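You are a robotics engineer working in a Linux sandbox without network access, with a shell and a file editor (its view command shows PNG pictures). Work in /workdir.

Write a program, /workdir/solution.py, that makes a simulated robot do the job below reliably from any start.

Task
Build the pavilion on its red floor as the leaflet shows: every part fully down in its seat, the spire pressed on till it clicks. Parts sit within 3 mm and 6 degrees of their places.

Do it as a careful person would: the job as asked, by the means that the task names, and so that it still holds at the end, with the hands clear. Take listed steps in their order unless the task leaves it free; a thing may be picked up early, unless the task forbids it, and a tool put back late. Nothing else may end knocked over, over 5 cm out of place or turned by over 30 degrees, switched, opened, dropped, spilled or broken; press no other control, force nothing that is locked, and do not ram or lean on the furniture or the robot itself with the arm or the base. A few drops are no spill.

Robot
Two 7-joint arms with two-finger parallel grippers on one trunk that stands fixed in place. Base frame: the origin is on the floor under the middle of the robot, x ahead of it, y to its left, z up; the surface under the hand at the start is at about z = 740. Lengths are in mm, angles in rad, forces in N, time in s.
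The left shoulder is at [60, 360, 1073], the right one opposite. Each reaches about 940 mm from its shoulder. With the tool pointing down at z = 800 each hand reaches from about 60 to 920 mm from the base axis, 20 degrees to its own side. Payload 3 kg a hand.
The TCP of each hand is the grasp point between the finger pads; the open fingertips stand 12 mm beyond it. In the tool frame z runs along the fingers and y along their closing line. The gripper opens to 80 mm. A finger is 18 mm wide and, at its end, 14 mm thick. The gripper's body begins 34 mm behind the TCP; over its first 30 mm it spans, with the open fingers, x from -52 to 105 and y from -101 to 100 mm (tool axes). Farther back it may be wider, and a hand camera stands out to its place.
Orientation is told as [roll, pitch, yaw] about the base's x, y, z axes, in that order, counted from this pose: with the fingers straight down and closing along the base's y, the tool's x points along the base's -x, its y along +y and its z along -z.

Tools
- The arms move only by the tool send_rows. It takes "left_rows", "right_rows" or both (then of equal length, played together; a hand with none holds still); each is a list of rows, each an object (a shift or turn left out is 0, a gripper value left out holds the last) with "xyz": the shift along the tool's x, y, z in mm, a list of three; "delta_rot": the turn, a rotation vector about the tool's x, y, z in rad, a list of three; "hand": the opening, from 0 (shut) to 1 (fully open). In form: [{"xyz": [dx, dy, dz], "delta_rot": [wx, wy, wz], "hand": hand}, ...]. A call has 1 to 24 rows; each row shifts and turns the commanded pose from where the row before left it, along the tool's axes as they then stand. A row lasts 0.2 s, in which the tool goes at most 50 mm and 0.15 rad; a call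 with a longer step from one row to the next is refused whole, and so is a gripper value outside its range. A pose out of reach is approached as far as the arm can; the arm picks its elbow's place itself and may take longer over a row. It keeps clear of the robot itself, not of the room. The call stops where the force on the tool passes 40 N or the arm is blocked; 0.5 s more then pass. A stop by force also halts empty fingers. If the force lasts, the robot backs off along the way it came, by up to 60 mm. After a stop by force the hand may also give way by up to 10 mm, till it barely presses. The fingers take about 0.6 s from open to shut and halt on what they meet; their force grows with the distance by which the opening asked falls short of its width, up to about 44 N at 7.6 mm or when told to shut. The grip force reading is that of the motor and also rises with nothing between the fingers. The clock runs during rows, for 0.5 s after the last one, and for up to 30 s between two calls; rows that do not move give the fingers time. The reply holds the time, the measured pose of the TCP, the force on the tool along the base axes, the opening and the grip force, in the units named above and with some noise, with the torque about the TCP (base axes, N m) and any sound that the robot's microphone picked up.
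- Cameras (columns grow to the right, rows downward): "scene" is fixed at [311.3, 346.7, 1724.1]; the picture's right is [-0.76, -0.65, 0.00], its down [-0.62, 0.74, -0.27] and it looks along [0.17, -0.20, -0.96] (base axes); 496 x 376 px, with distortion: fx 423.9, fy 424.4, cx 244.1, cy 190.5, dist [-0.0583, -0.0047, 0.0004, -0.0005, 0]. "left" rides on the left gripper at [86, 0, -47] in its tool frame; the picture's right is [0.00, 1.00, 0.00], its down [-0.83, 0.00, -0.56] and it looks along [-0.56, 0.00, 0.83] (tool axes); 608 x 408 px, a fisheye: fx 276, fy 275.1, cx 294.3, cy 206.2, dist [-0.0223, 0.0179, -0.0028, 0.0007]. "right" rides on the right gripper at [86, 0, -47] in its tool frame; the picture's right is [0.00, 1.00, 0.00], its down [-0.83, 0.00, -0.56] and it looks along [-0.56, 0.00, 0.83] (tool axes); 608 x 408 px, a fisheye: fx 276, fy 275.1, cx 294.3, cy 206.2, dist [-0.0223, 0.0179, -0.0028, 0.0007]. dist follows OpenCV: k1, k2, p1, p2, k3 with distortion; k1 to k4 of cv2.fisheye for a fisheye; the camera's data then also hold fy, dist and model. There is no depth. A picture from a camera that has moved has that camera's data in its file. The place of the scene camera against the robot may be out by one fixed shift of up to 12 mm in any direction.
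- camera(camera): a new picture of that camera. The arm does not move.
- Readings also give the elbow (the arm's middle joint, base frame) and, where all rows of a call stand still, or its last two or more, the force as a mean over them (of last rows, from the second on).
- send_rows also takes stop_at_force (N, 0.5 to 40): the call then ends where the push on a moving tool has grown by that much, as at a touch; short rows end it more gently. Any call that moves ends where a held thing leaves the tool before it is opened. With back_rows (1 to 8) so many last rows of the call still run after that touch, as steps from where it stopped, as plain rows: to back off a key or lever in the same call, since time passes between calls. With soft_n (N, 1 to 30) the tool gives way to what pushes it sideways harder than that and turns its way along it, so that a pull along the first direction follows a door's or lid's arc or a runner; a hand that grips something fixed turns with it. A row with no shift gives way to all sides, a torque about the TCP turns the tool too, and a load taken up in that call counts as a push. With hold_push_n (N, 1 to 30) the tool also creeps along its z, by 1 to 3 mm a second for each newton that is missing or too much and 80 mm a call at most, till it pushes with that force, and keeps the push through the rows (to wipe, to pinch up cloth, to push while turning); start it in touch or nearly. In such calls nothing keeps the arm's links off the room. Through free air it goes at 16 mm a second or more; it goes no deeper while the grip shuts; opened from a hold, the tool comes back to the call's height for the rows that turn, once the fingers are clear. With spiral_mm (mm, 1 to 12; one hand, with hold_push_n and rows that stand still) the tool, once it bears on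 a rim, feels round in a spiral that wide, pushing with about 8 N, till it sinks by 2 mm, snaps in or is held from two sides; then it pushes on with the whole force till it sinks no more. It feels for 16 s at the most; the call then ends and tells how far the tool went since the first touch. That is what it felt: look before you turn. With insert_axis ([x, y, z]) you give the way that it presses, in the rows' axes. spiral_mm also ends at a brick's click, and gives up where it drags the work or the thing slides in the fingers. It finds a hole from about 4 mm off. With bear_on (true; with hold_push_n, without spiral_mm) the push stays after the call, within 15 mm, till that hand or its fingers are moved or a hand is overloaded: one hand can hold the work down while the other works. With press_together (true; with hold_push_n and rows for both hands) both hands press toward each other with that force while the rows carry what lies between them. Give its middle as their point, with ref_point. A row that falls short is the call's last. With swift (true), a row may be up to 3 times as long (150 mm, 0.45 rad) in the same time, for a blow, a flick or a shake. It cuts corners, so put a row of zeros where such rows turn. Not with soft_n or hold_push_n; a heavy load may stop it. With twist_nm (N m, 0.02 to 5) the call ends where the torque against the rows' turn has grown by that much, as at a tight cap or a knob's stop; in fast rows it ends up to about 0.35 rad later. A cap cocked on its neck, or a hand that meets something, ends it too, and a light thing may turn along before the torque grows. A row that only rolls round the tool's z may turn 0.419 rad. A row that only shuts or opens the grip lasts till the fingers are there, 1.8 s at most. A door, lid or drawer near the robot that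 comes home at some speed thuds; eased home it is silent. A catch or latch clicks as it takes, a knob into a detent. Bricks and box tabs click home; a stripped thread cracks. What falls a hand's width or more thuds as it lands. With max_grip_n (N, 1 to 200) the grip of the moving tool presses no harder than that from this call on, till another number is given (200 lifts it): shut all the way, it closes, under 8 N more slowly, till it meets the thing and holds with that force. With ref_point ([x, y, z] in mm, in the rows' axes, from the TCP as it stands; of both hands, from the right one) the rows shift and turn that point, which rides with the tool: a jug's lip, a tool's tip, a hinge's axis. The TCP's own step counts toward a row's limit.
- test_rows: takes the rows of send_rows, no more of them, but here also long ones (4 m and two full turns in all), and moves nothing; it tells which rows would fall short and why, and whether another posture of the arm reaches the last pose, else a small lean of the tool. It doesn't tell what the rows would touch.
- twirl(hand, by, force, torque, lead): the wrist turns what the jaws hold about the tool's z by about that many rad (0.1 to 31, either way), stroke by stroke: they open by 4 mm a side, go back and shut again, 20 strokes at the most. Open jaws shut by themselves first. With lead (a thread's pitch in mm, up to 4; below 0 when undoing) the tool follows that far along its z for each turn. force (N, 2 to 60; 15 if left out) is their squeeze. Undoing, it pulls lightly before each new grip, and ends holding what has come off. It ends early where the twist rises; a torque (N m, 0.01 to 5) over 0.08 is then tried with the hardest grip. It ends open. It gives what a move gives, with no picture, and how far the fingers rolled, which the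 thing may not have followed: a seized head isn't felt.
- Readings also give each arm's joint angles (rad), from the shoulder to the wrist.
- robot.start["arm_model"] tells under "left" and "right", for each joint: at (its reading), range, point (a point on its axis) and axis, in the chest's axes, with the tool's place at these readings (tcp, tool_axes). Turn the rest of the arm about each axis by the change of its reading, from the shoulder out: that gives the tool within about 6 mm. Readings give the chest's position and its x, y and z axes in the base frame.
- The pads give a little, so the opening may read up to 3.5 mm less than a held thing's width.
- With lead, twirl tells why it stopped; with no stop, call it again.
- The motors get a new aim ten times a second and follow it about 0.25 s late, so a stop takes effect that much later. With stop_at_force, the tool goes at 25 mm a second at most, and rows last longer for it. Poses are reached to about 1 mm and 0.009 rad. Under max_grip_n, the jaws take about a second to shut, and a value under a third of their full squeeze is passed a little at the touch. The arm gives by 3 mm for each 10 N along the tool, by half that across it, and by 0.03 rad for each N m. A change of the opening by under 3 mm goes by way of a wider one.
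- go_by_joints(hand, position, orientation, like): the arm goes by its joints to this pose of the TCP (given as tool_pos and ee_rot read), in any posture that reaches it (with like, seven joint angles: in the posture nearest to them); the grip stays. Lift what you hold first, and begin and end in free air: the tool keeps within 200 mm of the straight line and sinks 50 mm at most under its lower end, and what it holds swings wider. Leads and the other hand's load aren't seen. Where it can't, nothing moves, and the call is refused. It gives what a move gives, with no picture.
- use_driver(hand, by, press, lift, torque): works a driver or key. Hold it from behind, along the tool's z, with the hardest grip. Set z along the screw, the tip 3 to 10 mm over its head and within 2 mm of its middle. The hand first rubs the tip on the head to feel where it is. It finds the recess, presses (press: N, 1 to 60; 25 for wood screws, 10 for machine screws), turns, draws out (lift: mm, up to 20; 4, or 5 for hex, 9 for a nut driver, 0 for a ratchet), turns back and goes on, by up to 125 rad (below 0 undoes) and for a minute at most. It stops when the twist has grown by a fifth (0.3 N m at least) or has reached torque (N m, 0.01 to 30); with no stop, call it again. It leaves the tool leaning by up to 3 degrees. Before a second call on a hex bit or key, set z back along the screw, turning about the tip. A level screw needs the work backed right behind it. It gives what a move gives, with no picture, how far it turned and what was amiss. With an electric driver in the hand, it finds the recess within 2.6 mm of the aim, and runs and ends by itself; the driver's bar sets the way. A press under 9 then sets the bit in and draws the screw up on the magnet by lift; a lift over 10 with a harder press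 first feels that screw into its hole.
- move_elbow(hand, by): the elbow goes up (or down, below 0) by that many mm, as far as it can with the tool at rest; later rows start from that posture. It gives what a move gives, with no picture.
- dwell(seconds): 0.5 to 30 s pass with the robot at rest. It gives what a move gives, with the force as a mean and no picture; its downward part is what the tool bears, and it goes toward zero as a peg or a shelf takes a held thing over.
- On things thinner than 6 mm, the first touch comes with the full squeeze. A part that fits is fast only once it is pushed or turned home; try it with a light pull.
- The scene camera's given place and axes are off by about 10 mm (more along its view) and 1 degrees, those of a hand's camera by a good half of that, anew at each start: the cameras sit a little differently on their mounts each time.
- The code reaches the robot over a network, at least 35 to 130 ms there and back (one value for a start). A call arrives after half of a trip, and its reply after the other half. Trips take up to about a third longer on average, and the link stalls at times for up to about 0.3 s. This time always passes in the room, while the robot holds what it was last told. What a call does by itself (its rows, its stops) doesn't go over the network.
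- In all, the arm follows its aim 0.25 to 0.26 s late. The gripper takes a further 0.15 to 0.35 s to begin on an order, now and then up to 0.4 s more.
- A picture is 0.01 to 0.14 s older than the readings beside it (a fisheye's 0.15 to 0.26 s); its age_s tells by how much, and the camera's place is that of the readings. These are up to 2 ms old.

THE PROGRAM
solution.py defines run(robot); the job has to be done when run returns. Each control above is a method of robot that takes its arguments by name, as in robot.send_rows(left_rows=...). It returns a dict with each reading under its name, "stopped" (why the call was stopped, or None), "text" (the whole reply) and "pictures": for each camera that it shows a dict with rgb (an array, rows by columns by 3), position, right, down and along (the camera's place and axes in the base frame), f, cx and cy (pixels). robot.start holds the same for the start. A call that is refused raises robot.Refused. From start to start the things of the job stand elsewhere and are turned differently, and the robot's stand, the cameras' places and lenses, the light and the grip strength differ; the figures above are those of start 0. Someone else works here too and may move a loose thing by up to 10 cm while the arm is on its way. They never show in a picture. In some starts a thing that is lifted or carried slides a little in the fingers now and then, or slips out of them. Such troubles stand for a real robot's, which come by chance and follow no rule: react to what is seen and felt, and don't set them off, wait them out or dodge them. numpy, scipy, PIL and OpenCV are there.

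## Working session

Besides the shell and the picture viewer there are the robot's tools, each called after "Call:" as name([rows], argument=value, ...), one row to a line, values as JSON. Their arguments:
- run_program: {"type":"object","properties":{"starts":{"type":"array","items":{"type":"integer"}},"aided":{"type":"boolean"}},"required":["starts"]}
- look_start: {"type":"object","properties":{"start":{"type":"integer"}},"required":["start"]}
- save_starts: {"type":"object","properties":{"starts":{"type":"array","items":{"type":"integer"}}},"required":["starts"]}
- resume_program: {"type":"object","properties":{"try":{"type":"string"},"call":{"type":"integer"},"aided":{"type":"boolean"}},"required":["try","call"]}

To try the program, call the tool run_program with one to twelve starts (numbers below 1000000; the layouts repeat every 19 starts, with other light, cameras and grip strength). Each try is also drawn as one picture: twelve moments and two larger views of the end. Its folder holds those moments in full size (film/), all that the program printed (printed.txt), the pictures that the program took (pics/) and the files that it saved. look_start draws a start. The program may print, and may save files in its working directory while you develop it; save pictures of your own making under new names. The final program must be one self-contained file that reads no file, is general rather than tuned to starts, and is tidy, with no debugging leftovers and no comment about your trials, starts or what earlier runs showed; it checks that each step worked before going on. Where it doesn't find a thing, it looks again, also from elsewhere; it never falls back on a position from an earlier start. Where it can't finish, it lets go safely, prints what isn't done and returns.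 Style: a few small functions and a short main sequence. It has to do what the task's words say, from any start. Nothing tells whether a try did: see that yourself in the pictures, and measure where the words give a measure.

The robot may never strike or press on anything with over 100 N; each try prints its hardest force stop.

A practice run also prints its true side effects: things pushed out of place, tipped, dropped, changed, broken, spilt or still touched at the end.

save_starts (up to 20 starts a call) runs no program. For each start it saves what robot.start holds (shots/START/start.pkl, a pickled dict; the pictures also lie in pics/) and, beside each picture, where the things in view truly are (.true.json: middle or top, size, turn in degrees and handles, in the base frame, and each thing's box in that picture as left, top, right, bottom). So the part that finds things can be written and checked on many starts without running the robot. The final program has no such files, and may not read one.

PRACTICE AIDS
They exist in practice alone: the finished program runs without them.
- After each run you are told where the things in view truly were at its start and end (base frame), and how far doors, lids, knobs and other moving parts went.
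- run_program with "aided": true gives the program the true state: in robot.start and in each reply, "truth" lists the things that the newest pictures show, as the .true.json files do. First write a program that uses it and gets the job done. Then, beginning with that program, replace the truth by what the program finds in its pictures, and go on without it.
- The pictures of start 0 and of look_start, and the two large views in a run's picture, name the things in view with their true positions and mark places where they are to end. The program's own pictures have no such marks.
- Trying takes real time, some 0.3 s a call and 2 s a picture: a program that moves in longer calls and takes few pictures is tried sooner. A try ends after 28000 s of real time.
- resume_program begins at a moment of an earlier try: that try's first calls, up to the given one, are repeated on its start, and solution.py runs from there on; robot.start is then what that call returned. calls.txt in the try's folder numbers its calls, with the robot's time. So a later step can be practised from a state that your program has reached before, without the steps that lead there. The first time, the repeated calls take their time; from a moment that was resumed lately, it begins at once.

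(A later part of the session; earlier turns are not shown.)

View /workdir/pics/scenes.png

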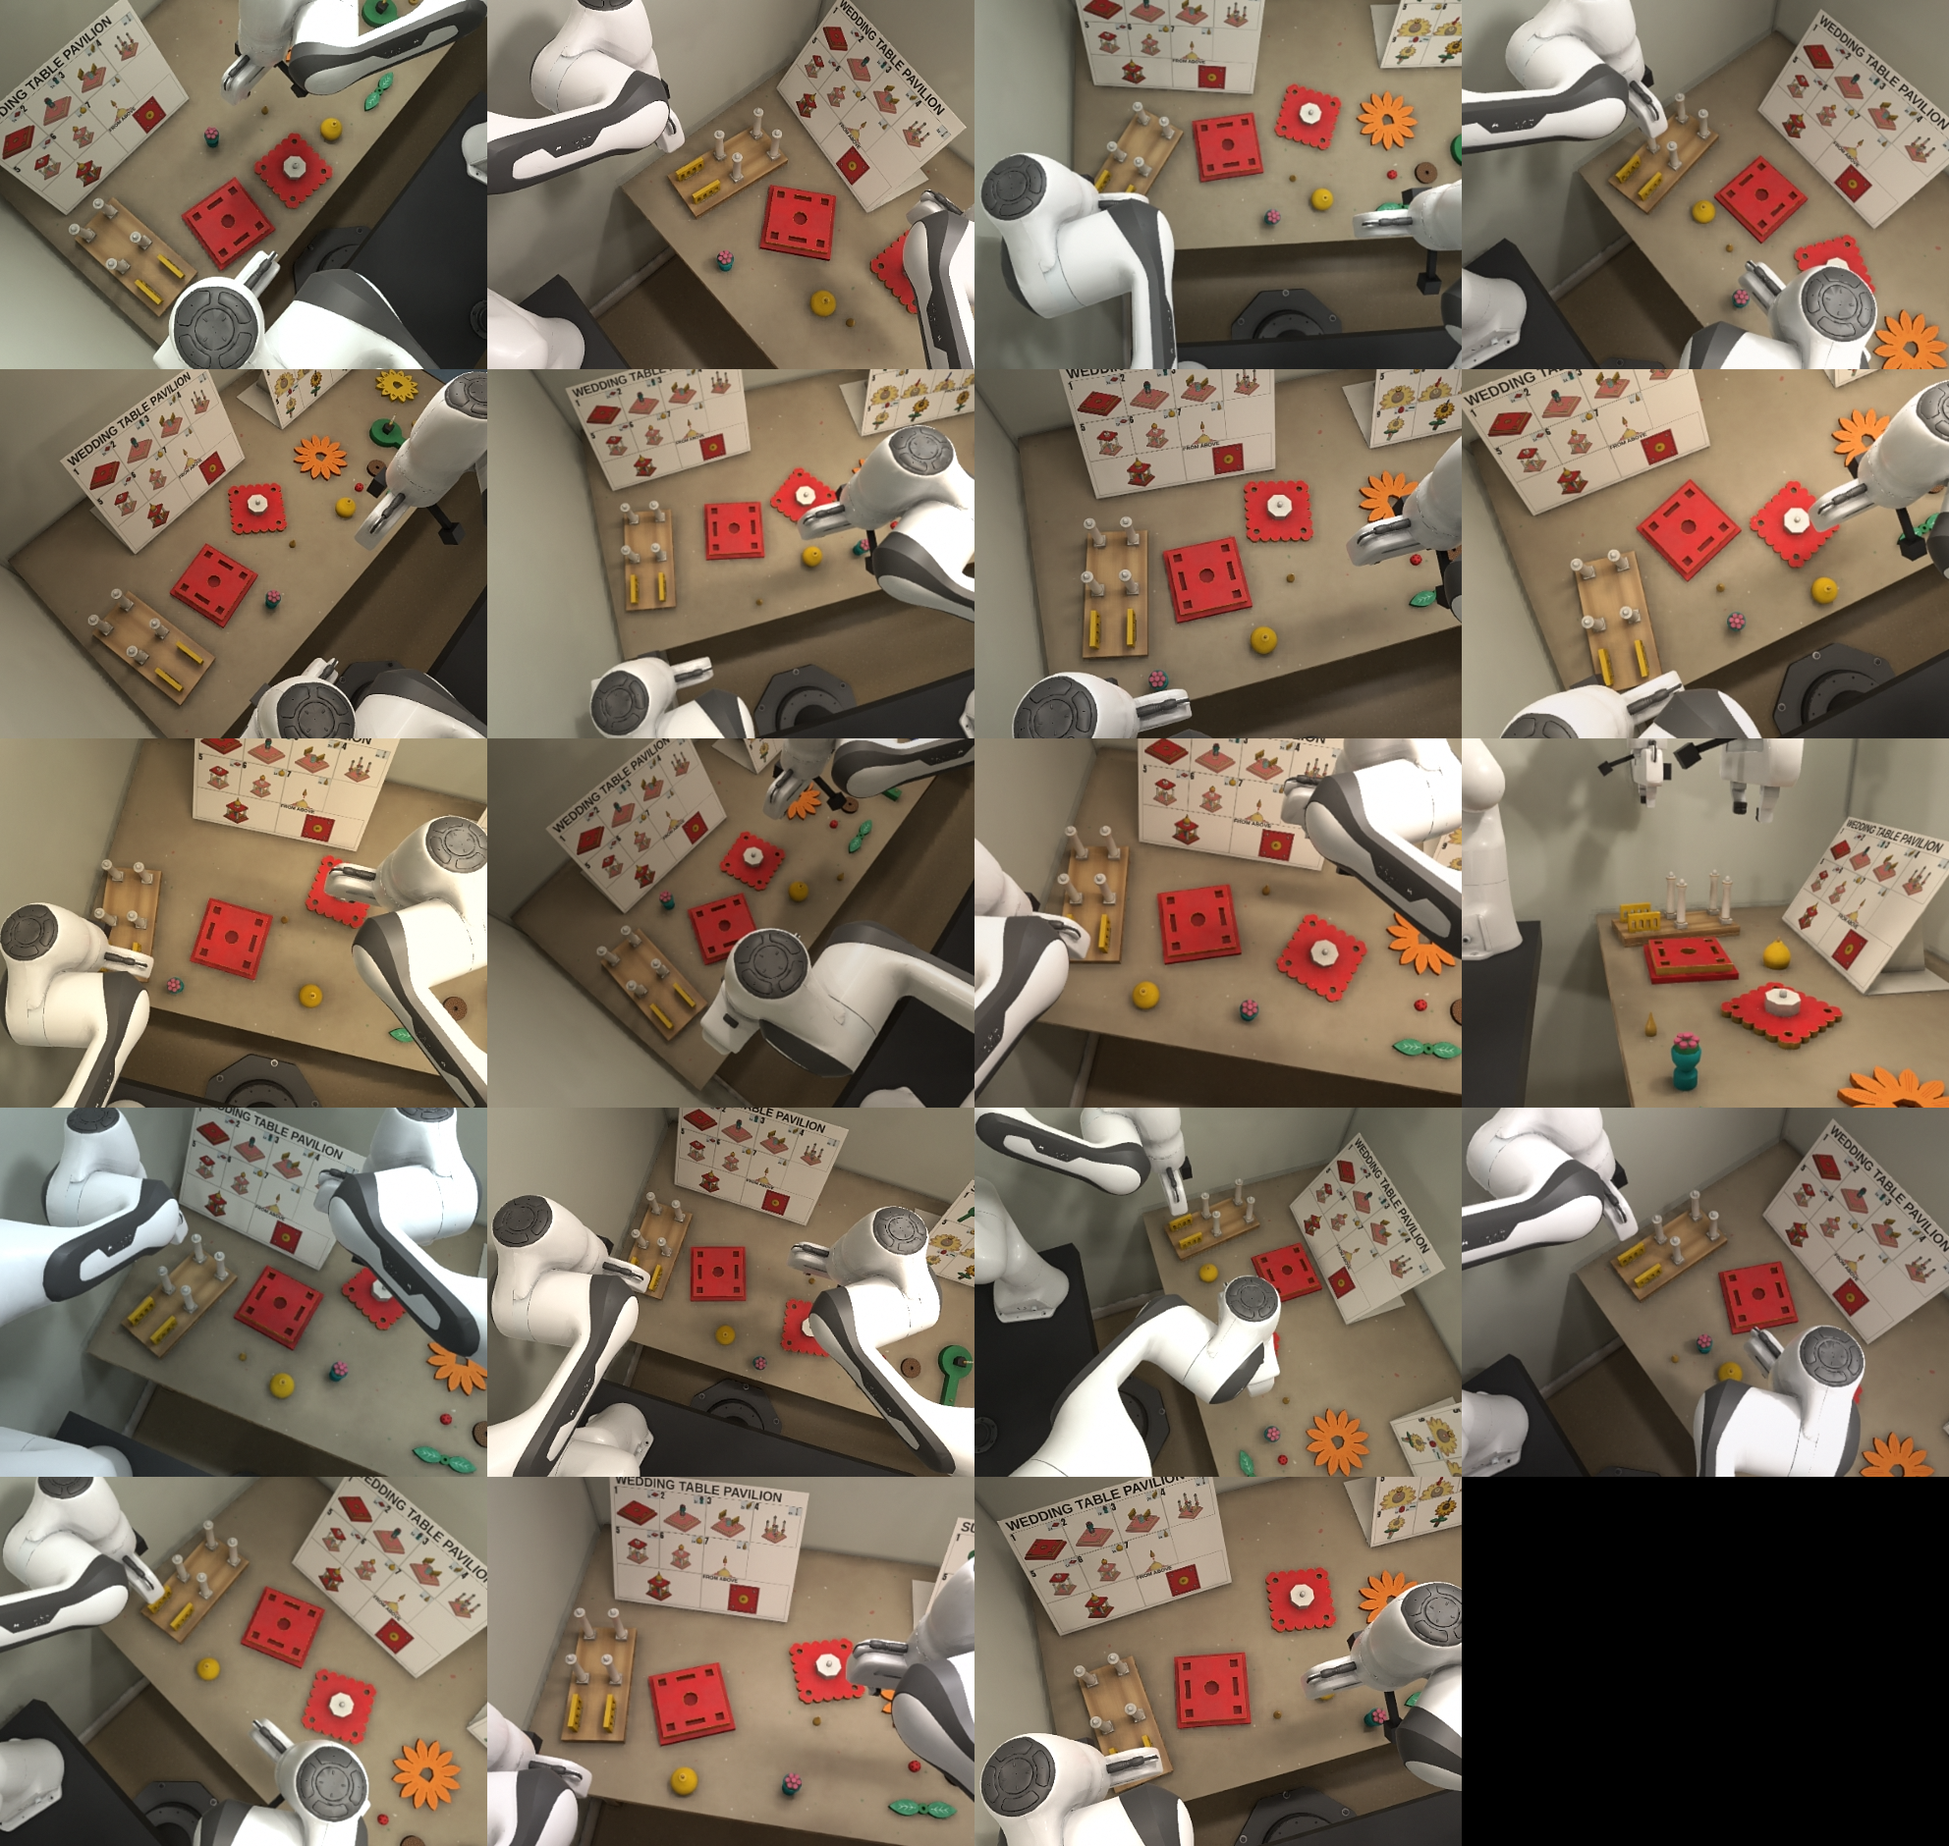

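```bash
cd /workdir; python3 -c "
import json,pickle
names=['drying block','pavilion floor','pavilion roof','flower urn','onion dome','spire','leaflet']
print(names)
for s in range(19):
    T={}
    for c in ['scene','left','right']:
        for t in json.load(open(f'shots/{s}/pics/000_{c}.true.json'))['things']:
            T[t['name']]=t
    print(s,' | '.join(('%4d %4d %4d'%(T[n]['centre'][0],T[n]['centre'][1],T[n]['yaw']) if n in T else '-') for n in names), T['pavilion floor']['foot_top_z'], T['pavilion floor']['size'], T['foam pillar']['size'])
"; grep -v -E 'drying|pavilion|urn|dome|spire|pillar|railing|==' truth.txt | awk '{print $1,$2}' | sort | uniq -c | sort -rn | head -20; grep == truth.txt
```

```text
['drying block', 'pavilion floor', 'pavilion roof', 'flower urn', 'onion dome', 'spire', 'leaflet']
0  557  417  -90 |  445  219  -13 |  409   16  -98 |  609   89  125 |  403 -127  -92 |  563  -61  -49 |  838  245  -93 [740.0, 768.0] [160.0, 160.0, 28.0] [24.0, 24.0, 126.0]
1  623  435  -97 |  657  224 -142 |  766  -31   86 |  460  260  124 |  558   55   79 |  575  -13  131 | - [740.0, 768.0] [160.0, 160.0, 28.0] [24.0, 24.0, 126.0]
2  614  472 -123 |  650  233 -174 |  721   18 -111 |  461  137   94 |  501    6 -140 |  560   72  116 | - [740.0, 768.0] [160.0, 160.0, 28.0] [24.0, 24.0, 126.0]
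3  581  403  -80 |  694  172  -87 |  696  -68 -115 |  493   24   44 |  564  231  -87 |  554  128  -40 | - [740.0, 768.0] [160.0, 160.0, 28.0] [24.0, 24.0, 126.0]
4  701  412  -83 |  705  204  -80 |  773  -32   49 |  569  141  104 |  595 -197  177 |  632  -17  140 | - [740.0, 768.0] [160.0, 160.0, 28.0] [24.0, 24.0, 126.0]
5  690  405 -100 |  711  162   78 |  750  -56 -143 |  567 -158 -122 |  582  -23  -89 |  501  150  169 | - [740.0, 768.0] [160.0, 160.0, 28.0] [24.0, 24.0, 126.0]
6  647  362 -102 |  630  171  -92 |  746  -24 -103 |  445  313  -11 |  472   93  135 |  586   -3   83 | - [740.0, 768.0] [160.0, 160.0, 28.0] [24.0, 24.0, 126.0]
7  522  474 -101 |  638  260   19 |  552   49  -71 |  416  257  -36 |  396   63   92 |  495  253 -140 | - [740.0, 768.0] [160.0, 160.0, 28.0] [24.0, 24.0, 126.0]
8  525  478  -82 |  548  228  -93 |  724   -8  171 |  408  326  114 |  458   18  115 |  623  114   58 |  925  189  -89 [740.0, 768.0] [160.0, 160.0, 28.0] [24.0, 24.0, 126.0]
9  705  456  -97 |  657  228  147 |  723   18  -83 |  820  270   36 |  563   20  102 |  495  -97 -168 | - [740.0, 768.0] [160.0, 160.0, 28.0] [24.0, 24.0, 126.0]
10  613  419  -80 |  605  190  -72 |  576  -77  -23 |  433   57   99 |  432  263   -4 |  707   57  -15 |  876  151  -91 [740.0, 768.0] [160.0, 160.0, 28.0] [24.0, 24.0, 126.0]
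11  469  366  -83 |  454  179  177 |  552  -43   28 |  364 -175  146 |  624  142   96 |  341  -54  153 | - [740.0, 768.0] [160.0, 160.0, 28.0] [24.0, 24.0, 126.0]
12  494  373 -109 |  571  147  -99 |  698  -72  152 |  462  -30  120 |  391   75   53 |  422  182  -43 |  821  283  -97 [740.0, 768.0] [160.0, 160.0, 28.0] [24.0, 24.0, 126.0]
13  569  428  -91 |  556  235  -72 |  483  -61  -82 |  346   51  168 |  391  162  -32 |  617  -34  156 |  875  235  -91 [740.0, 768.0] [160.0, 160.0, 28.0] [24.0, 24.0, 126.0]
14  594  401  -81 |  754  181 -180 |  569  -14  -28 |  549 -219   89 |  536  249  -17 |  617 -156  -44 | - [740.0, 768.0] [160.0, 160.0, 28.0] [24.0, 24.0, 126.0]
15  617  475  -90 |  718  249  -26 |  672  -34   30 |  540  227   11 |  547  141  -99 |  469  246  -91 | - [740.0, 768.0] [160.0, 160.0, 28.0] [24.0, 24.0, 126.0]
16  639  414  -83 |  722  188   22 |  675  -41  116 |  508 -173  143 |  517  240  173 |  508  -77  -51 | - [740.0, 768.0] [160.0, 160.0, 28.0] [24.0, 24.0, 126.0]
17  685  451  -82 |  672  248 -158 |  798  -38 -164 |  524   18  176 |  501  228 -157 |  673  -26  117 | - [740.0, 768.0] [160.0, 160.0, 28.0] [24.0, 24.0, 126.0]
18  492  375  -84 |  513  171   79 |  665  -84   80 |  356 -148   82 |  451  -68 -166 |  421   47  123 | - [740.0, 768.0] [160.0, 160.0, 28.0] [24.0, 24.0, 126.0]
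     18 foam ladybird
     17 leaf pair
     15 large petal
     10 seed disc
      1 leaflet [925.0,
      1 leaflet [876.0,
      1 leaflet [875.0,
      1 leaflet [838.0,
      1 leaflet [821.0,
==  0 [318.2, 366.0, 1093.6] [559.2, -15.4, 984.9] [-0.0, 0.2, 1073.1] [ 311.3  346.7 1724.1] [ 0.1718 -0.2026 -0.9641]
==  1 [461.8, 475.4, 1063.2] [694.1, -39.5, 1005.3] [-0.2, -0.0, 1072.9] [ 282.2   53.1 1722.2] [ 0.2919  0.3234 -0.9001]
==  2 [452.5, 481.1, 1092.3] [408.8, -38.5, 1082.8] [-0.1, 0.1, 1072.9] [ 374.1  293.8 1775. ] [ 0.1635 -0.0094 -0.9865]
==  3 [522.1, 383.6, 1057.4] [479.9, -71.8, 1028.2] [-0.0, -0.1, 1073.1] [ 351.8  -45.3 1727. ] [ 0.2464  0.2927 -0.9239]
==  4 [407.2, 347.0, 1013.3] [484.8, -18.3, 1087.2] [0.1, -0.1, 1072.9] [ 470.   399.2 1670.4] [ 0.2522 -0.2664 -0.9303]
==  5 [391.0, 400.5, 989.8] [572.7, -8.7, 1063.3] [0.2, -0.1, 1073.0] [ 429.5  274.7 1721.6] [ 0.2129 -0.0625 -0.9751]
==  6 [372.0, 357.5, 1031.3] [503.9, -102.4, 1062.0] [-0.1, -0.0, 1073.1] [ 341.4  238.7 1699.6] [ 0.3345 -0.0884 -0.9382]
==  7 [366.3, 479.0, 1090.7] [484.4, 25.1, 1045.2] [0.0, 0.0, 1072.9] [ 386.7  329.6 1764.1] [ 0.1936 -0.0925 -0.9767]
==  8 [424.9, 428.5, 1016.5] [618.8, -16.4, 1075.7] [-0.2, 0.0, 1072.9] [ 405.3  170.1 1799.9] [ 0.1856  0.0444 -0.9816]
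==  9 [480.5, 369.9, 1040.6] [673.7, -38.5, 1003.0] [-0.0, -0.0, 1072.8] [ 456.1  458.2 1664.5] [ 0.2037 -0.2479 -0.9471]
==  10 [416.2, 395.1, 1030.3] [677.1, -37.0, 1038.2] [0.2, 0.0, 1073.0] [ 247.6   87.7 1683.3] [ 0.3545  0.0649 -0.9328]
==  11 [415.3, 446.8, 1031.5] [484.6, -23.1, 1057.8] [0.0, 0.0, 1072.8] [ 235.9 -650.3 1132.5] [ 0.2503  0.9098 -0.3312]
==  12 [497.8, 419.7, 1027.6] [625.1, 28.5, 1072.5] [-0.0, -0.1, 1073.0] [ 153.8   60.8 1757.5] [ 0.3959  0.1636 -0.9036]
==  13 [421.8, 421.8, 1068.9] [557.7, -9.3, 1034.0] [-0.1, 0.1, 1072.8] [ 347.2  157.6 1715.2] [ 0.1563  0.0495 -0.9865]
==  14 [485.5, 358.4, 1017.5] [519.9, -40.5, 985.7] [-0.1, 0.1, 1073.0] [ 430.6 -191.1 1680.3] [ 0.1138  0.3605 -0.9258]
==  15 [495.8, 462.6, 1082.4] [562.8, 33.2, 987.9] [0.1, 0.0, 1073.1] [ 394.3   32.  1724.9] [ 0.2126  0.2843 -0.9349]
==  16 [521.7, 433.2, 991.5] [483.3, -42.7, 1018.7] [-0.0, -0.0, 1073.1] [ 451.9   43.2 1708.4] [ 0.1527  0.1538 -0.9762]
==  17 [412.0, 422.4, 999.9] [609.9, -103.9, 1074.9] [0.0, 0.1, 1072.7] [ 290.3  128.5 1716.3] [ 0.4325  0.0694 -0.8989]
==  18 [363.6, 376.7, 1071.5] [408.0, -44.6, 1064.2] [-0.1, 0.1, 1072.9] [ 311.4  211.2 1780.8] [ 0.239  -0.0632 -0.9689]
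```

Call:
look_start(start=11)

```text
time_s: 0.0
left_tool_pos: [415.3, 446.8, 1031.5]
left_ee_rot: [0.0, 0.0, 0.0]
left_contact_force: [0.1, 0.1, 1.0]
left_moment: [0.0, -0.01, 0.0]
left_gripper_width: 80.0
left_finger_force: 0.0
left_joint angles: [-0.276, -0.52, 0.037, 2.693, 0.023, 0.969, -0.257]
left_elbow: [-23.2, 334.1, 1389.5]
right_tool_pos: [484.6, -23.1, 1057.8]
right_ee_rot: [0.0, 0.0, 0.0]
right_contact_force: [-0.5, -0.1, -0.3]
right_moment: [0.02, -0.01, -0.01]
right_gripper_width: 79.8
right_finger_force: 0.0
right_joint angles: [0.593, -0.003, 0.077, 2.108, 0.0, 1.037, 0.67]
right_elbow: [126.1, -308.8, 1390.9]
chest position: [0.0, 0.0, 1072.8]
chest axes: [[1.0, 0.0, 0.0], [0.0, 1.0, 0.0], [0.0, 0.0, 1.0]]
pictures: runs/002_start11/pics/000_scene.png, runs/002_start11/pics/000_right.png, runs/002_start11/pics/000_left.png
```

View /workdir/runs/002_start11/pics/000_scene.png

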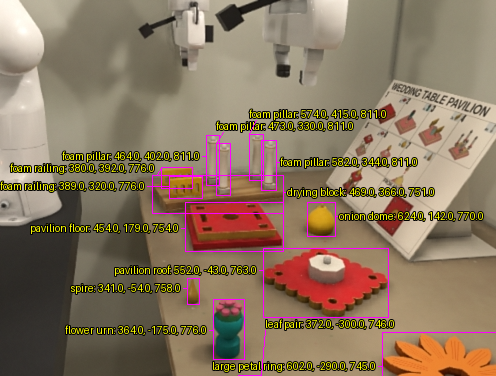

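```bash
mkdir -p /workdir/dev; cd /workdir; cat > dev/base.py <<'EOF'
import numpy as np, cv2, pickle
from scipy.spatial.transform import Rotation as Rot
R0 = np.diag([-1., 1., -1.])
CAM = np.array([86., 0, -47.])
def ori(roll=0., pitch=0., yaw=0.):
    return Rot.from_euler('xyz', [roll, pitch, yaw]).as_matrix() @ R0
class Arm:
    def __init__(s, robot, side):
        s.robot, s.side, s.r = robot, side, robot.start
        s.log = []
    @property
    def p(s): return np.array(s.r[s.side + '_tool_pos'], float)
    @property
    def R(s): return ori(*s.r[s.side + '_ee_rot'])
    @property
    def F(s): return np.array(s.r[s.side + '_contact_force'], float)
    @property
    def w(s): return s.r[s.side + '_gripper_width']
    def rows(s, p, R=None, step=45., hand=None):
        p0, Ra = s.p, s.R
        R = Ra if R is None else R
        w = Rot.from_matrix(Ra.T @ R).as_rotvec()
        d = np.array(p) - p0
        n = int(max(1, np.ceil(np.linalg.norm(d) / step), np.ceil(np.linalg.norm(w) / .14)))
        out = []
        for i in range(n):
            Ri = Ra @ Rot.from_rotvec(w * i / n).as_matrix()
            row = dict(xyz=(Ri.T @ d / n).tolist(), delta_rot=(w / n).tolist())
            if hand is not None: row['hand'] = hand
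            out.append(row)
        return out
    def send(s, rows, **kw):
        for i in range(0, len(rows), 24):
            s.r = s.robot.send_rows(**{s.side + '_rows': rows[i:i + 24]}, **kw)
            if s.r['stopped']:
                print('STOP', s.r['stopped']); break
        return s.r
    def go(s, p, R=None, step=45., hand=None, **kw):
        s.send(s.rows(p, R, step, hand), **kw)
        e = Rot.from_matrix((s.R if R is None else R) @ s.R.T).as_rotvec()
        print('go', np.round(p, 1), 'err', np.round(s.p - p, 1), np.round(e, 4), 'F', s.F, 'w', s.w, 't', s.r['time_s'])
        return s.r
    def grip(s, v, **kw):
        s.send([dict(hand=v)], **kw)
        print('grip', v, s.w, s.r[s.side + '_finger_force'], s.F)
    def look(s, name=None, cam=None):
        cam = cam or s.side
        s.r = s.robot.camera(camera=cam)
        pic = s.r['pictures'][cam]
        if name:
            pickle.dump(s.r, open(name + '.pkl', 'wb'))
        return pic
    def cam_at(s, c, R, **kw):
        return s.go(np.array(c) - R @ CAM, R, **kw)
EOF
cat > dev/e1.py <<'EOF'
def run(robot):
    L = Arm(robot, 'left'); Rr = Arm(robot, 'right')
    print(robot.start.keys())
    Rr.go([400, -350, 1100], ori())
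    print(Rr.r['text']); print(Rr.r.keys(), Rr.r['pictures'].keys())
    # leaflet
    Rl = ori(0, -0.5, 0)
    n = np.array([-0.89, 0, 0.45]); up = np.array([0.45, 0, 0.89])
    c0 = np.array([808., 245, 873])
    L.go([450, 300, 1050], Rl)
    L.cam_at(c0 + n * 300, Rl); L.look('leaf_all')
    for i, (u, v) in enumerate([(150, 50), (50, 50), (-50, 50), (-150, 50), (-50, -40), (50, -40), (150, -40)]):
        L.cam_at(c0 + n * 150 + np.array([0.05, 1, 0]) * u + up * v, Rl); L.look('leaf_%d' % i)
    print(L.r['text'])
    L.go([450, 300, 1050], ori())
    T = dict(floor=[445, 219, 768], roof=[409, 16, 760], dome=[403, -127, 770], spire=[563, -61, 758], urn=[609, 89, 776], rail=[472, 417, 790], pil=[557, 417, 850])
    a = np.array([.563, 0, -.826])
    for k, v in T.items():
        L.go(L.p * [1, 1, 0] + [0, 0, 950], ori())
        c = np.array(v) - a * (170 if k in('floor','roof','rail','pil') else 140)
        p = c - ori() @ CAM
        L.go([p[0], p[1], 950], ori())
        L.go(p + [0, 0, 30 if k in('floor','rail','roof') else 0], ori()); L.look(k)
    L.go(L.p * [1, 1, 0] + [0, 0, 950], ori())
EOF
cat dev/base.py dev/e1.py > solution.py
```

```text
(no output)
```

Call:
run_program(starts=[0], aided=true)

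```text
start 0: the program crashed; ended at 6 s after 4 calls; force stops 0; side effects: none; picture: runs/003_start0/film.png
truly, at the start (base frame, mm): pavilion floor middle [445.0, 219.0, 754.0], turned -13.0 degrees; foam pillar middle [557.0, 453.0, 811.0], turned -90.0 degrees; foam pillar middle [557.0, 381.0, 811.0], turned -90.0 degrees; foam pillar middle [667.0, 453.0, 811.0], turned -90.0 degrees; foam pillar middle [667.0, 381.0, 811.0], turned -90.0 degrees; foam railing middle [472.0, 452.0, 776.0], turned -90.0 degrees; foam railing middle [472.0, 380.0, 776.0], turned -90.0 degrees; flower urn middle [609.0, 89.0, 776.0], turned 125.0 degrees; pavilion roof middle [409.0, 16.0, 763.0], turned -98.0 degrees; onion dome middle [403.0, -127.0, 770.0], turned -92.0 degrees; spire middle [563.0, -61.0, 758.0], turned -49.0 degrees; large petal ring middle [602.0, -290.0, 745.0], turned -82.0 degrees; foam ladybird middle [457.0, -285.0, 749.0], turned -90.0 degrees; leaflet middle [838.0, 245.0, 873.0], turned -93.0 degrees; leaf pair middle [372.0, -300.0, 746.0], turned -96.0 degrees; drying block middle [557.0, 417.0, 751.0], turned -90.0 degrees
truly, at the end (base frame, mm): pavilion floor middle [445.0, 219.0, 754.0], turned -13.0 degrees; foam pillar middle [557.0, 453.0, 811.0], turned -90.0 degrees; foam pillar middle [557.0, 381.0, 811.0], turned -90.0 degrees; foam pillar middle [667.0, 453.0, 811.0], turned -90.0 degrees; foam pillar middle [667.0, 381.0, 811.0], turned -90.0 degrees; foam railing middle [472.0, 452.0, 776.0], turned -90.0 degrees; foam railing middle [472.0, 380.0, 776.0], turned -90.0 degrees; flower urn middle [609.0, 89.0, 776.0], turned 125.0 degrees; pavilion roof middle [409.0, 16.0, 763.0], turned -98.0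 degrees; onion dome middle [403.0, -127.0, 770.0], turned -92.0 degrees; spire middle [563.0, -61.0, 758.0], turned -49.0 degrees; leaflet middle [838.0, 245.0, 873.0], turned -93.0 degrees; drying block middle [557.0, 417.0, 751.0], turned -90.0 degrees; leaf pair middle [372.0, -300.0, 746.0], turned -96.0 degrees; seed disc middle [457.0, -375.0, 746.0], turned -90.0 degrees; foam ladybird middle [457.0, -285.0, 749.0], turned -90.0 degrees
ctures', 'arm_model'])
go [ 400 -350 1100] err [ 0.6 -0.3 -1. ] [0. 0. 0.] F [-0.1  0.7  0.1] w 80.0 t 3.2
time_s: 3.2
left_tool_pos: [318.2, 366.1, 1093.6]
left_ee_rot: [0.0, 0.0, 0.0]
left_contact_force: [0.9, 0.4, -0.1]
left_moment: [0.02, 0.02, 0.02]
left_gripper_width: 80.1
left_finger_force: 0.0
left_joint angles: [0.068, -1.005, -0.075, 2.815, -0.066, 1.332, 0.044]
left_elbow: [-159.4, 380.8, 1312.5]
right_tool_pos: [400.6, -350.3, 1099.0]
right_ee_rot: [0.0, 0.0, 0.0]
right_contact_force: [-0.1, 0.7, 0.1]
right_moment: [-0.02, -0.03, 0.0]
right_gripper_width: 80.0
right_finger_force: 0.0
right_joint angles: [0.255, -0.695, -0.197, 2.625, -0.134, 1.204, 0.15]
right_elbow: [-69.7, -412.2, 1368.8]
right joints allow a turn about the tool's z of: [2.967, -4.712]
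chest position: [-0.0, 0.2, 1073.1]
chest axes: [[1.0, 0.0, 0.0], [0.0, 1.0, 0.0], [0.0, 0.0, 1.0]]
dict_keys(['stopped', 'text', 'time_s', 'left_tool_pos', 'left_ee_rot', 'left_contact_force', 'left_moment', 'left_gripper_width', 'left_finger_force', 'left_joint angles', 'left_elbow', 'right_tool_pos', 'right_ee_rot', 'right_contact_force', 'right_moment', 'right_gripper_width', 'right_finger_force', 'right_joint angles', 'right_elbow', "right joints allow a turn about the tool's z of", 'chest position', 'chest axes', 'truth', 'pictures']) dict_keys([])
go [ 450  300 1050] err [-0.7 -0.4  1.2] [ 0.    -0.001  0.   ] F [-0.4  0.1  0.1] w 80.1 t 4.7
go [ 639.  245. 1008.] err [ 0.2  1.  -1.8] [-0.0018 -0.003  -0.001 ] F [-0.5  0.6 -0.4] w 80.1 t 6.3
Traceback (most recent call last):
  File "solution.py", line 67, in run
    L.cam_at(c0 + n * 150 + np.array([0.05, 1, 0]) * u + up * v, Rl); L.look('leaf_%d' % i)
    ~~~~~~~~^^^^^^^^^^^^^^^^^^^^^^^^^^^^^^^^^^^^^^^^^^^^^^^^^^^^^^^^
  File "solution.py", line 54, in cam_at
    return s.go(np.array(c) - R @ CAM, R, **kw)
           ~~~~^^^^^^^^^^^^^^^^^^^^^^^^^^^^^^^^
  File "solution.py", line 39, in go
    s.send(s.rows(p, R, step, hand), **kw)
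           ~~~~~~^^^^^^^^^^^^^^^^^^
  File "solution.py", line 20, in rows
    p0, Ra = s.p, s.R
             ^^^
  File "solution.py", line 12, in p
    def p(s): return np.array(s.r[s.side + '_tool_pos'], float)
                              ~~~^^^^^^^^^^^^^^^^^^^^^^
KeyError: 'left_tool_pos'
```

```bash
cd /workdir; ls runs/003_start0 runs/003_start0/*/; python3 - <<'EOF'
import pickle
d=pickle.load(open('runs/003_start0/leaf_all.pkl','rb'))
print(d.keys(), d['text'])
EOF
python3 - <<'EOF'
s=open('/workdir/dev/base.py').read()
s=s.replace("""        s.r = s.robot.camera(camera=cam)
        pic = s.r['pictures'][cam]
        if name:
            pickle.dump(s.r, open(name + '.pkl', 'wb'))""","""        r = s.robot.camera(camera=cam)
        pic = r['pictures'][cam]
        pic['tcp'], pic['R'], pic['truth'], pic['w'] = s.p, s.R, r.get('truth'), s.w
        if name:
            pickle.dump(pic, open(name + '.pkl', 'wb'))""")
open('/workdir/dev/base.py','w').write(s)
EOF
sed -i '/print(Rr.r/d;/print(L.r/d' dev/e1.py; cat dev/base.py dev/e1.py > solution.py
```

```text
runs/003_start0:
calls.txt
film
film.png
leaf_all.pkl
pics
printed.txt
solution.py

runs/003_start0/film/:
00_0s.png
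01_0s.png
02_0s.png
03_6s.png
04_6s.png
05_6s.png
06_6s.png
07_6s.png
08_6s.png
09_6s.png
10_6s.png
11_6s.png

runs/003_start0/pics/:
000_left.json
000_left.png
000_right.json
000_right.png
000_scene.json
000_scene.png
005_left.json
005_left.png
dict_keys(['stopped', 'text', 'taken', 'truth', 'pictures']) taken
```

Call:
run_program(starts=[0], aided=true)

```text
start 0: the program ran to its end; ended at 50 s after 48 calls; force stops 0; side effects: none; picture: runs/004_start0/film.png
truly, at the start (base frame, mm): pavilion floor middle [445.0, 219.0, 754.0], turned -13.0 degrees; foam pillar middle [557.0, 453.0, 811.0], turned -90.0 degrees; foam pillar middle [557.0, 381.0, 811.0], turned -90.0 degrees; foam pillar middle [667.0, 453.0, 811.0], turned -90.0 degrees; foam pillar middle [667.0, 381.0, 811.0], turned -90.0 degrees; foam railing middle [472.0, 452.0, 776.0], turned -90.0 degrees; foam railing middle [472.0, 380.0, 776.0], turned -90.0 degrees; flower urn middle [609.0, 89.0, 776.0], turned 125.0 degrees; pavilion roof middle [409.0, 16.0, 763.0], turned -98.0 degrees; onion dome middle [403.0, -127.0, 770.0], turned -92.0 degrees; spire middle [563.0, -61.0, 758.0], turned -49.0 degrees; large petal ring middle [602.0, -290.0, 745.0], turned -82.0 degrees; foam ladybird middle [457.0, -285.0, 749.0], turned -90.0 degrees; leaflet middle [838.0, 245.0, 873.0], turned -93.0 degrees; leaf pair middle [372.0, -300.0, 746.0], turned -96.0 degrees; drying block middle [557.0, 417.0, 751.0], turned -90.0 degrees
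truly, at the end (base frame, mm): pavilion floor middle [445.0, 219.0, 754.0], turned -13.0 degrees; foam pillar middle [557.0, 453.0, 811.0], turned -90.0 degrees; foam pillar middle [557.0, 381.0, 811.0], turned -90.0 degrees; foam pillar middle [667.0, 453.0, 811.0], turned -90.0 degrees; foam pillar middle [667.0, 381.0, 811.0], turned -90.0 degrees; foam railing middle [472.0, 452.0, 776.0], turned -90.0 degrees; foam railing middle [472.0, 380.0, 776.0], turned -90.0 degrees; flower urn middle [609.0, 89.0, 776.0], turned 125.0 degrees; pavilion roof middle [409.0, 16.0, 763.0], turned -98.0 degrees; onion dome middle [441.0, -206.0, 770.0], turned -92.0 degrees; spire middle [563.0, -61.0, 758.0], turned -49.0 degrees; drying block middle [557.0, 417.0, 751.0], turned -90.0 degrees; leaflet middle [838.0, 245.0, 873.0], turned -93.0 degrees; leaf pair middle [372.0, -300.0, 746.0], turned -96.0 degrees; seed disc middle [457.0, -375.0, 746.0], turned -90.0 degrees; foam ladybird middle [457.0, -285.0, 749.0], turned -90.0 degrees
8  0.9 -0.2] w 80.1 t 14.1
go [757.  295.  904.9] err [-2.3 -0.2  0.9] [-0.0026 -0.006  -0.0014] F [ 0.  -0.4 -0.3] w 80.1 t 15.3
go [762.  395.  904.9] err [ 0.8 -0.6 -0.6] [ 0.    -0.002 -0.003] F [-0.1 -0.7 -0.5] w 80.1 t 16.6
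go [ 450  300 1050] err [ 2.1 -2.1 -2.1] [0.002 0.002 0.   ] F [ 1.2 -0.8 -0.9] w 80.1 t 19.7
go [452.1 297.9 950. ] err [-1.2  0.9  2.5] [0.002 0.002 0.002] F [0.3 0.  0.2] w 80.1 t 20.9
go [435.3 219.  950. ] err [ 1.6 -0.1 -0.7] [-0.007 -0.002 -0.002] F [-0.6 -0.6  0.9] w 80.1 t 21.9
go [435.3 219.  891.4] err [-1.9 -0.9  0.7] [0.002 0.    0.   ] F [-0.8  0.2  0.6] w 80.1 t 22.9
go [433.4 218.1 950. ] err [-1.8 -1.7  0.4] [0.003 0.003 0.   ] F [-0.8 -0.4  0.5] w 80.1 t 24.1
go [399.3  16.  950. ] err [ 2.9  1.6 -1.1] [ 0.    -0.005 -0.003] F [0.6 0.4 0.2] w 80.1 t 25.8
go [399.3  16.  883.4] err [0.9 0.7 0.4] [ 0.003 -0.     0.005] F [-0.4 -0.2  0.3] w 80.1 t 26.8
go [400.2  16.7 950. ] err [-1.5 -0.8  0. ] [-0.006  0.002 -0.003] F [-0.4  0.   0.3] w 80.1 t 28.0
go [ 410.2 -127.   950. ] err [-0.5  0.9  0.3] [0.    0.    0.002] F [-0.3  0.2  0.7] w 80.1 t 29.6
go [ 410.2 -127.   838.6] err [-0.8 -0.8  0.8] [ 0.002 -0.002  0.002] F [ 0.2  0.3 -0.1] w 80.1 t 30.7
go [ 409.4 -127.8  950. ] err [ 1.9  0.5 -2.1] [ 0.004 -0.     0.002] F [-0.2  0.2  0.3] w 80.1 t 32.2
go [570.2 -61.  950. ] err [-2.2  3.5  1.2] [-0.     0.002 -0.003] F [ 0.1 -0.3  0.7] w 80.1 t 34.3
go [570.2 -61.  826.6] err [-2.7 -0.8  1.1] [-0.002 -0.002 -0.003] F [-0.5  0.3  0. ] w 80.1 t 36.3
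go [567.5 -61.8 950. ] err [0.4 1.2 0.8] [-0.     0.004 -0.002] F [ 0.2  0.3 -0.6] w 80.1 t 37.8
go [616.2  89.  950. ] err [ 1.  -1.5  1.6] [-0.002  0.     0.004] F [ 0.3 -1.4  0.1] w 80.1 t 39.3
go [616.2  89.  844.6] err [ 0.3 -0.4 -1.2] [-0.    -0.002  0.004] F [ 0.2  0.  -0.1] w 80.1 t 40.5
go [616.5  88.6 950. ] err [ 1.5 -1.9 -0.7] [ 0.002  0.    -0.007] F [-0.2 -0.4 -0.4] w 80.1 t 41.8
go [462.3 417.  950. ] err [ 0.5 -0.5  1.3] [ 0.    -0.003 -0.003] F [ 0.2 -0.3  1. ] w 80.1 t 44.9
go [462.3 417.  913.4] err [-0.2  0.  -0. ] [0.004 0.004 0.004] F [ 0.5  0.2 -0.2] w 80.1 t 45.9
go [462.1 417.  950. ] err [ 0.5  1.  -1.1] [-0.003 -0.002  0.004] F [ 0.8 -0.4 -0.3] w 80.1 t 47.5
go [547.3 417.  950. ] err [-1.8  1.2 -0.3] [-0.005 -0.005 -0.006] F [-1.2 -0.8 -0.6] w 80.1 t 48.5
go [547.3 417.  943.4] err [ 0.5 -0.2 -0.5] [0.002 0.003 0.003] F [ 0.1 -0.1  0.3] w 80.1 t 49.3
go [547.8 416.8 950. ] err [ 1.  -0.6  0. ] [0.002 0.005 0.003] F [ 0.1 -0.6  0.3] w 80.1 t 50.2
```

```bash
cd /workdir; cat > dev/mont.py <<'EOF'
import sys, pickle, numpy as np, cv2
def load(f):
    if f.endswith('.pkl'): return pickle.load(open(f,'rb'))['rgb']
    return cv2.imread(f)[:,:,::-1]
def mont(ims, cols, out, scale=1):
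    h=max(i.shape[0] for i in ims); w=max(i.shape[1] for i in ims)
    rows=(len(ims)+cols-1)//cols
    W=np.zeros((rows*h,cols*w,3),np.uint8)
    for k,i in enumerate(ims):
        W[(k//cols)*h:(k//cols)*h+i.shape[0],(k%cols)*w:(k%cols)*w+i.shape[1]]=i
    if scale!=1: W=cv2.resize(W,None,fx=scale,fy=scale,interpolation=cv2.INTER_CUBIC if scale>1 else cv2.INTER_AREA)
    cv2.imwrite(out,W[:,:,::-1])
if __name__=='__main__':
    out,cols,scale,rot=sys.argv[1],int(sys.argv[2]),float(sys.argv[3]),int(sys.argv[4])
    ims=[load(f) for f in sys.argv[5:]]
    if rot: ims=[i[::-1,::-1] for i in ims]
    mont(ims,cols,out,scale)
EOF
R=runs/004_start0; python3 dev/mont.py pics/a.png 2 1.5 1 $R/leaf_all.pkl $R/leaf_0.pkl $R/leaf_1.pkl $R/leaf_2.pkl;  python3 dev/mont.py pics/b.png 2 1.5 1 $R/leaf_3.pkl $R/leaf_4.pkl $R/leaf_5.pkl $R/leaf_6.pkl
```

```text
(no output)
```

View /workdir/pics/a.png

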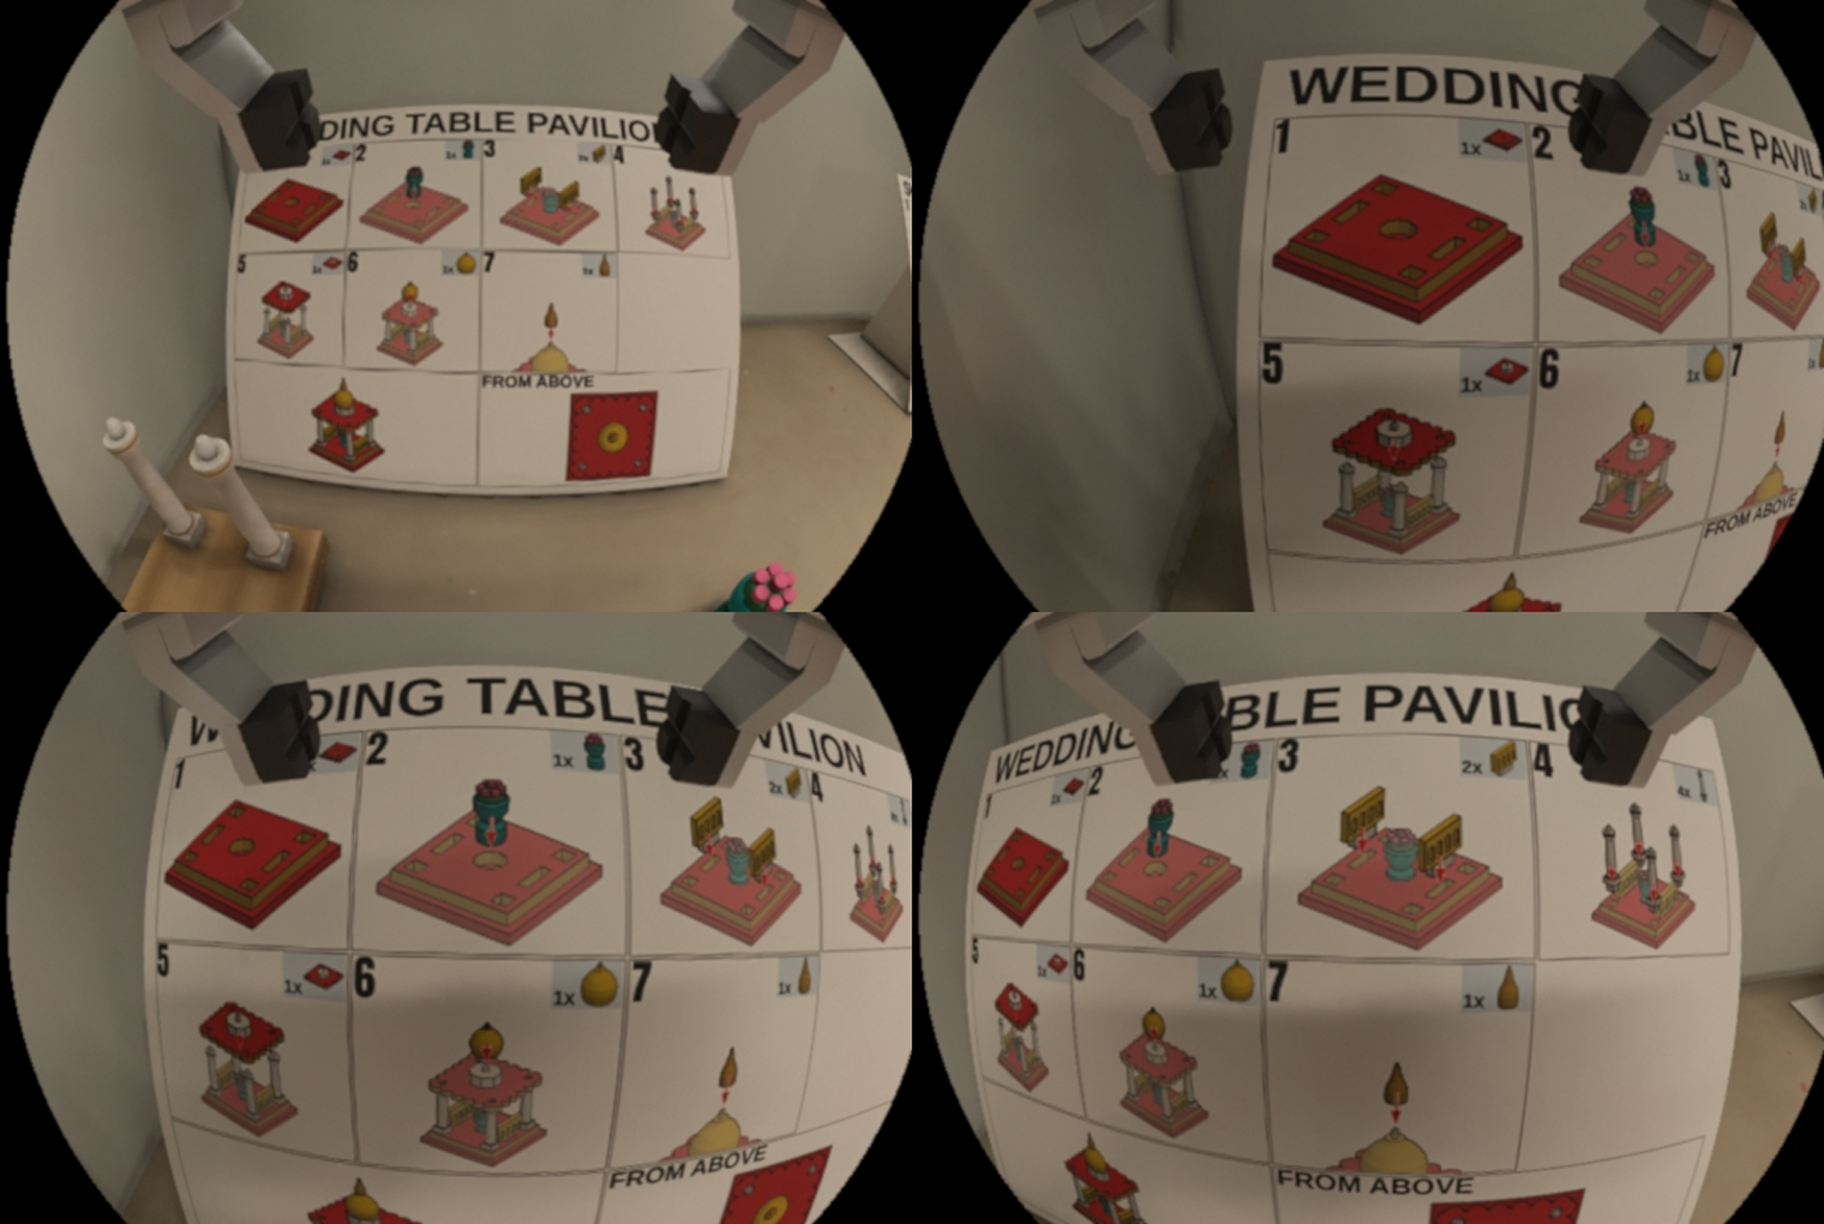

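```bash
cd /workdir; R=runs/004_start0; python3 dev/mont.py pics/a.png 2 1.5 1 $R/floor.pkl $R/roof.pkl $R/spire.pkl $R/urn.pkl $R/rail.pkl $R/pil.pkl
```

```text
(no output)
```

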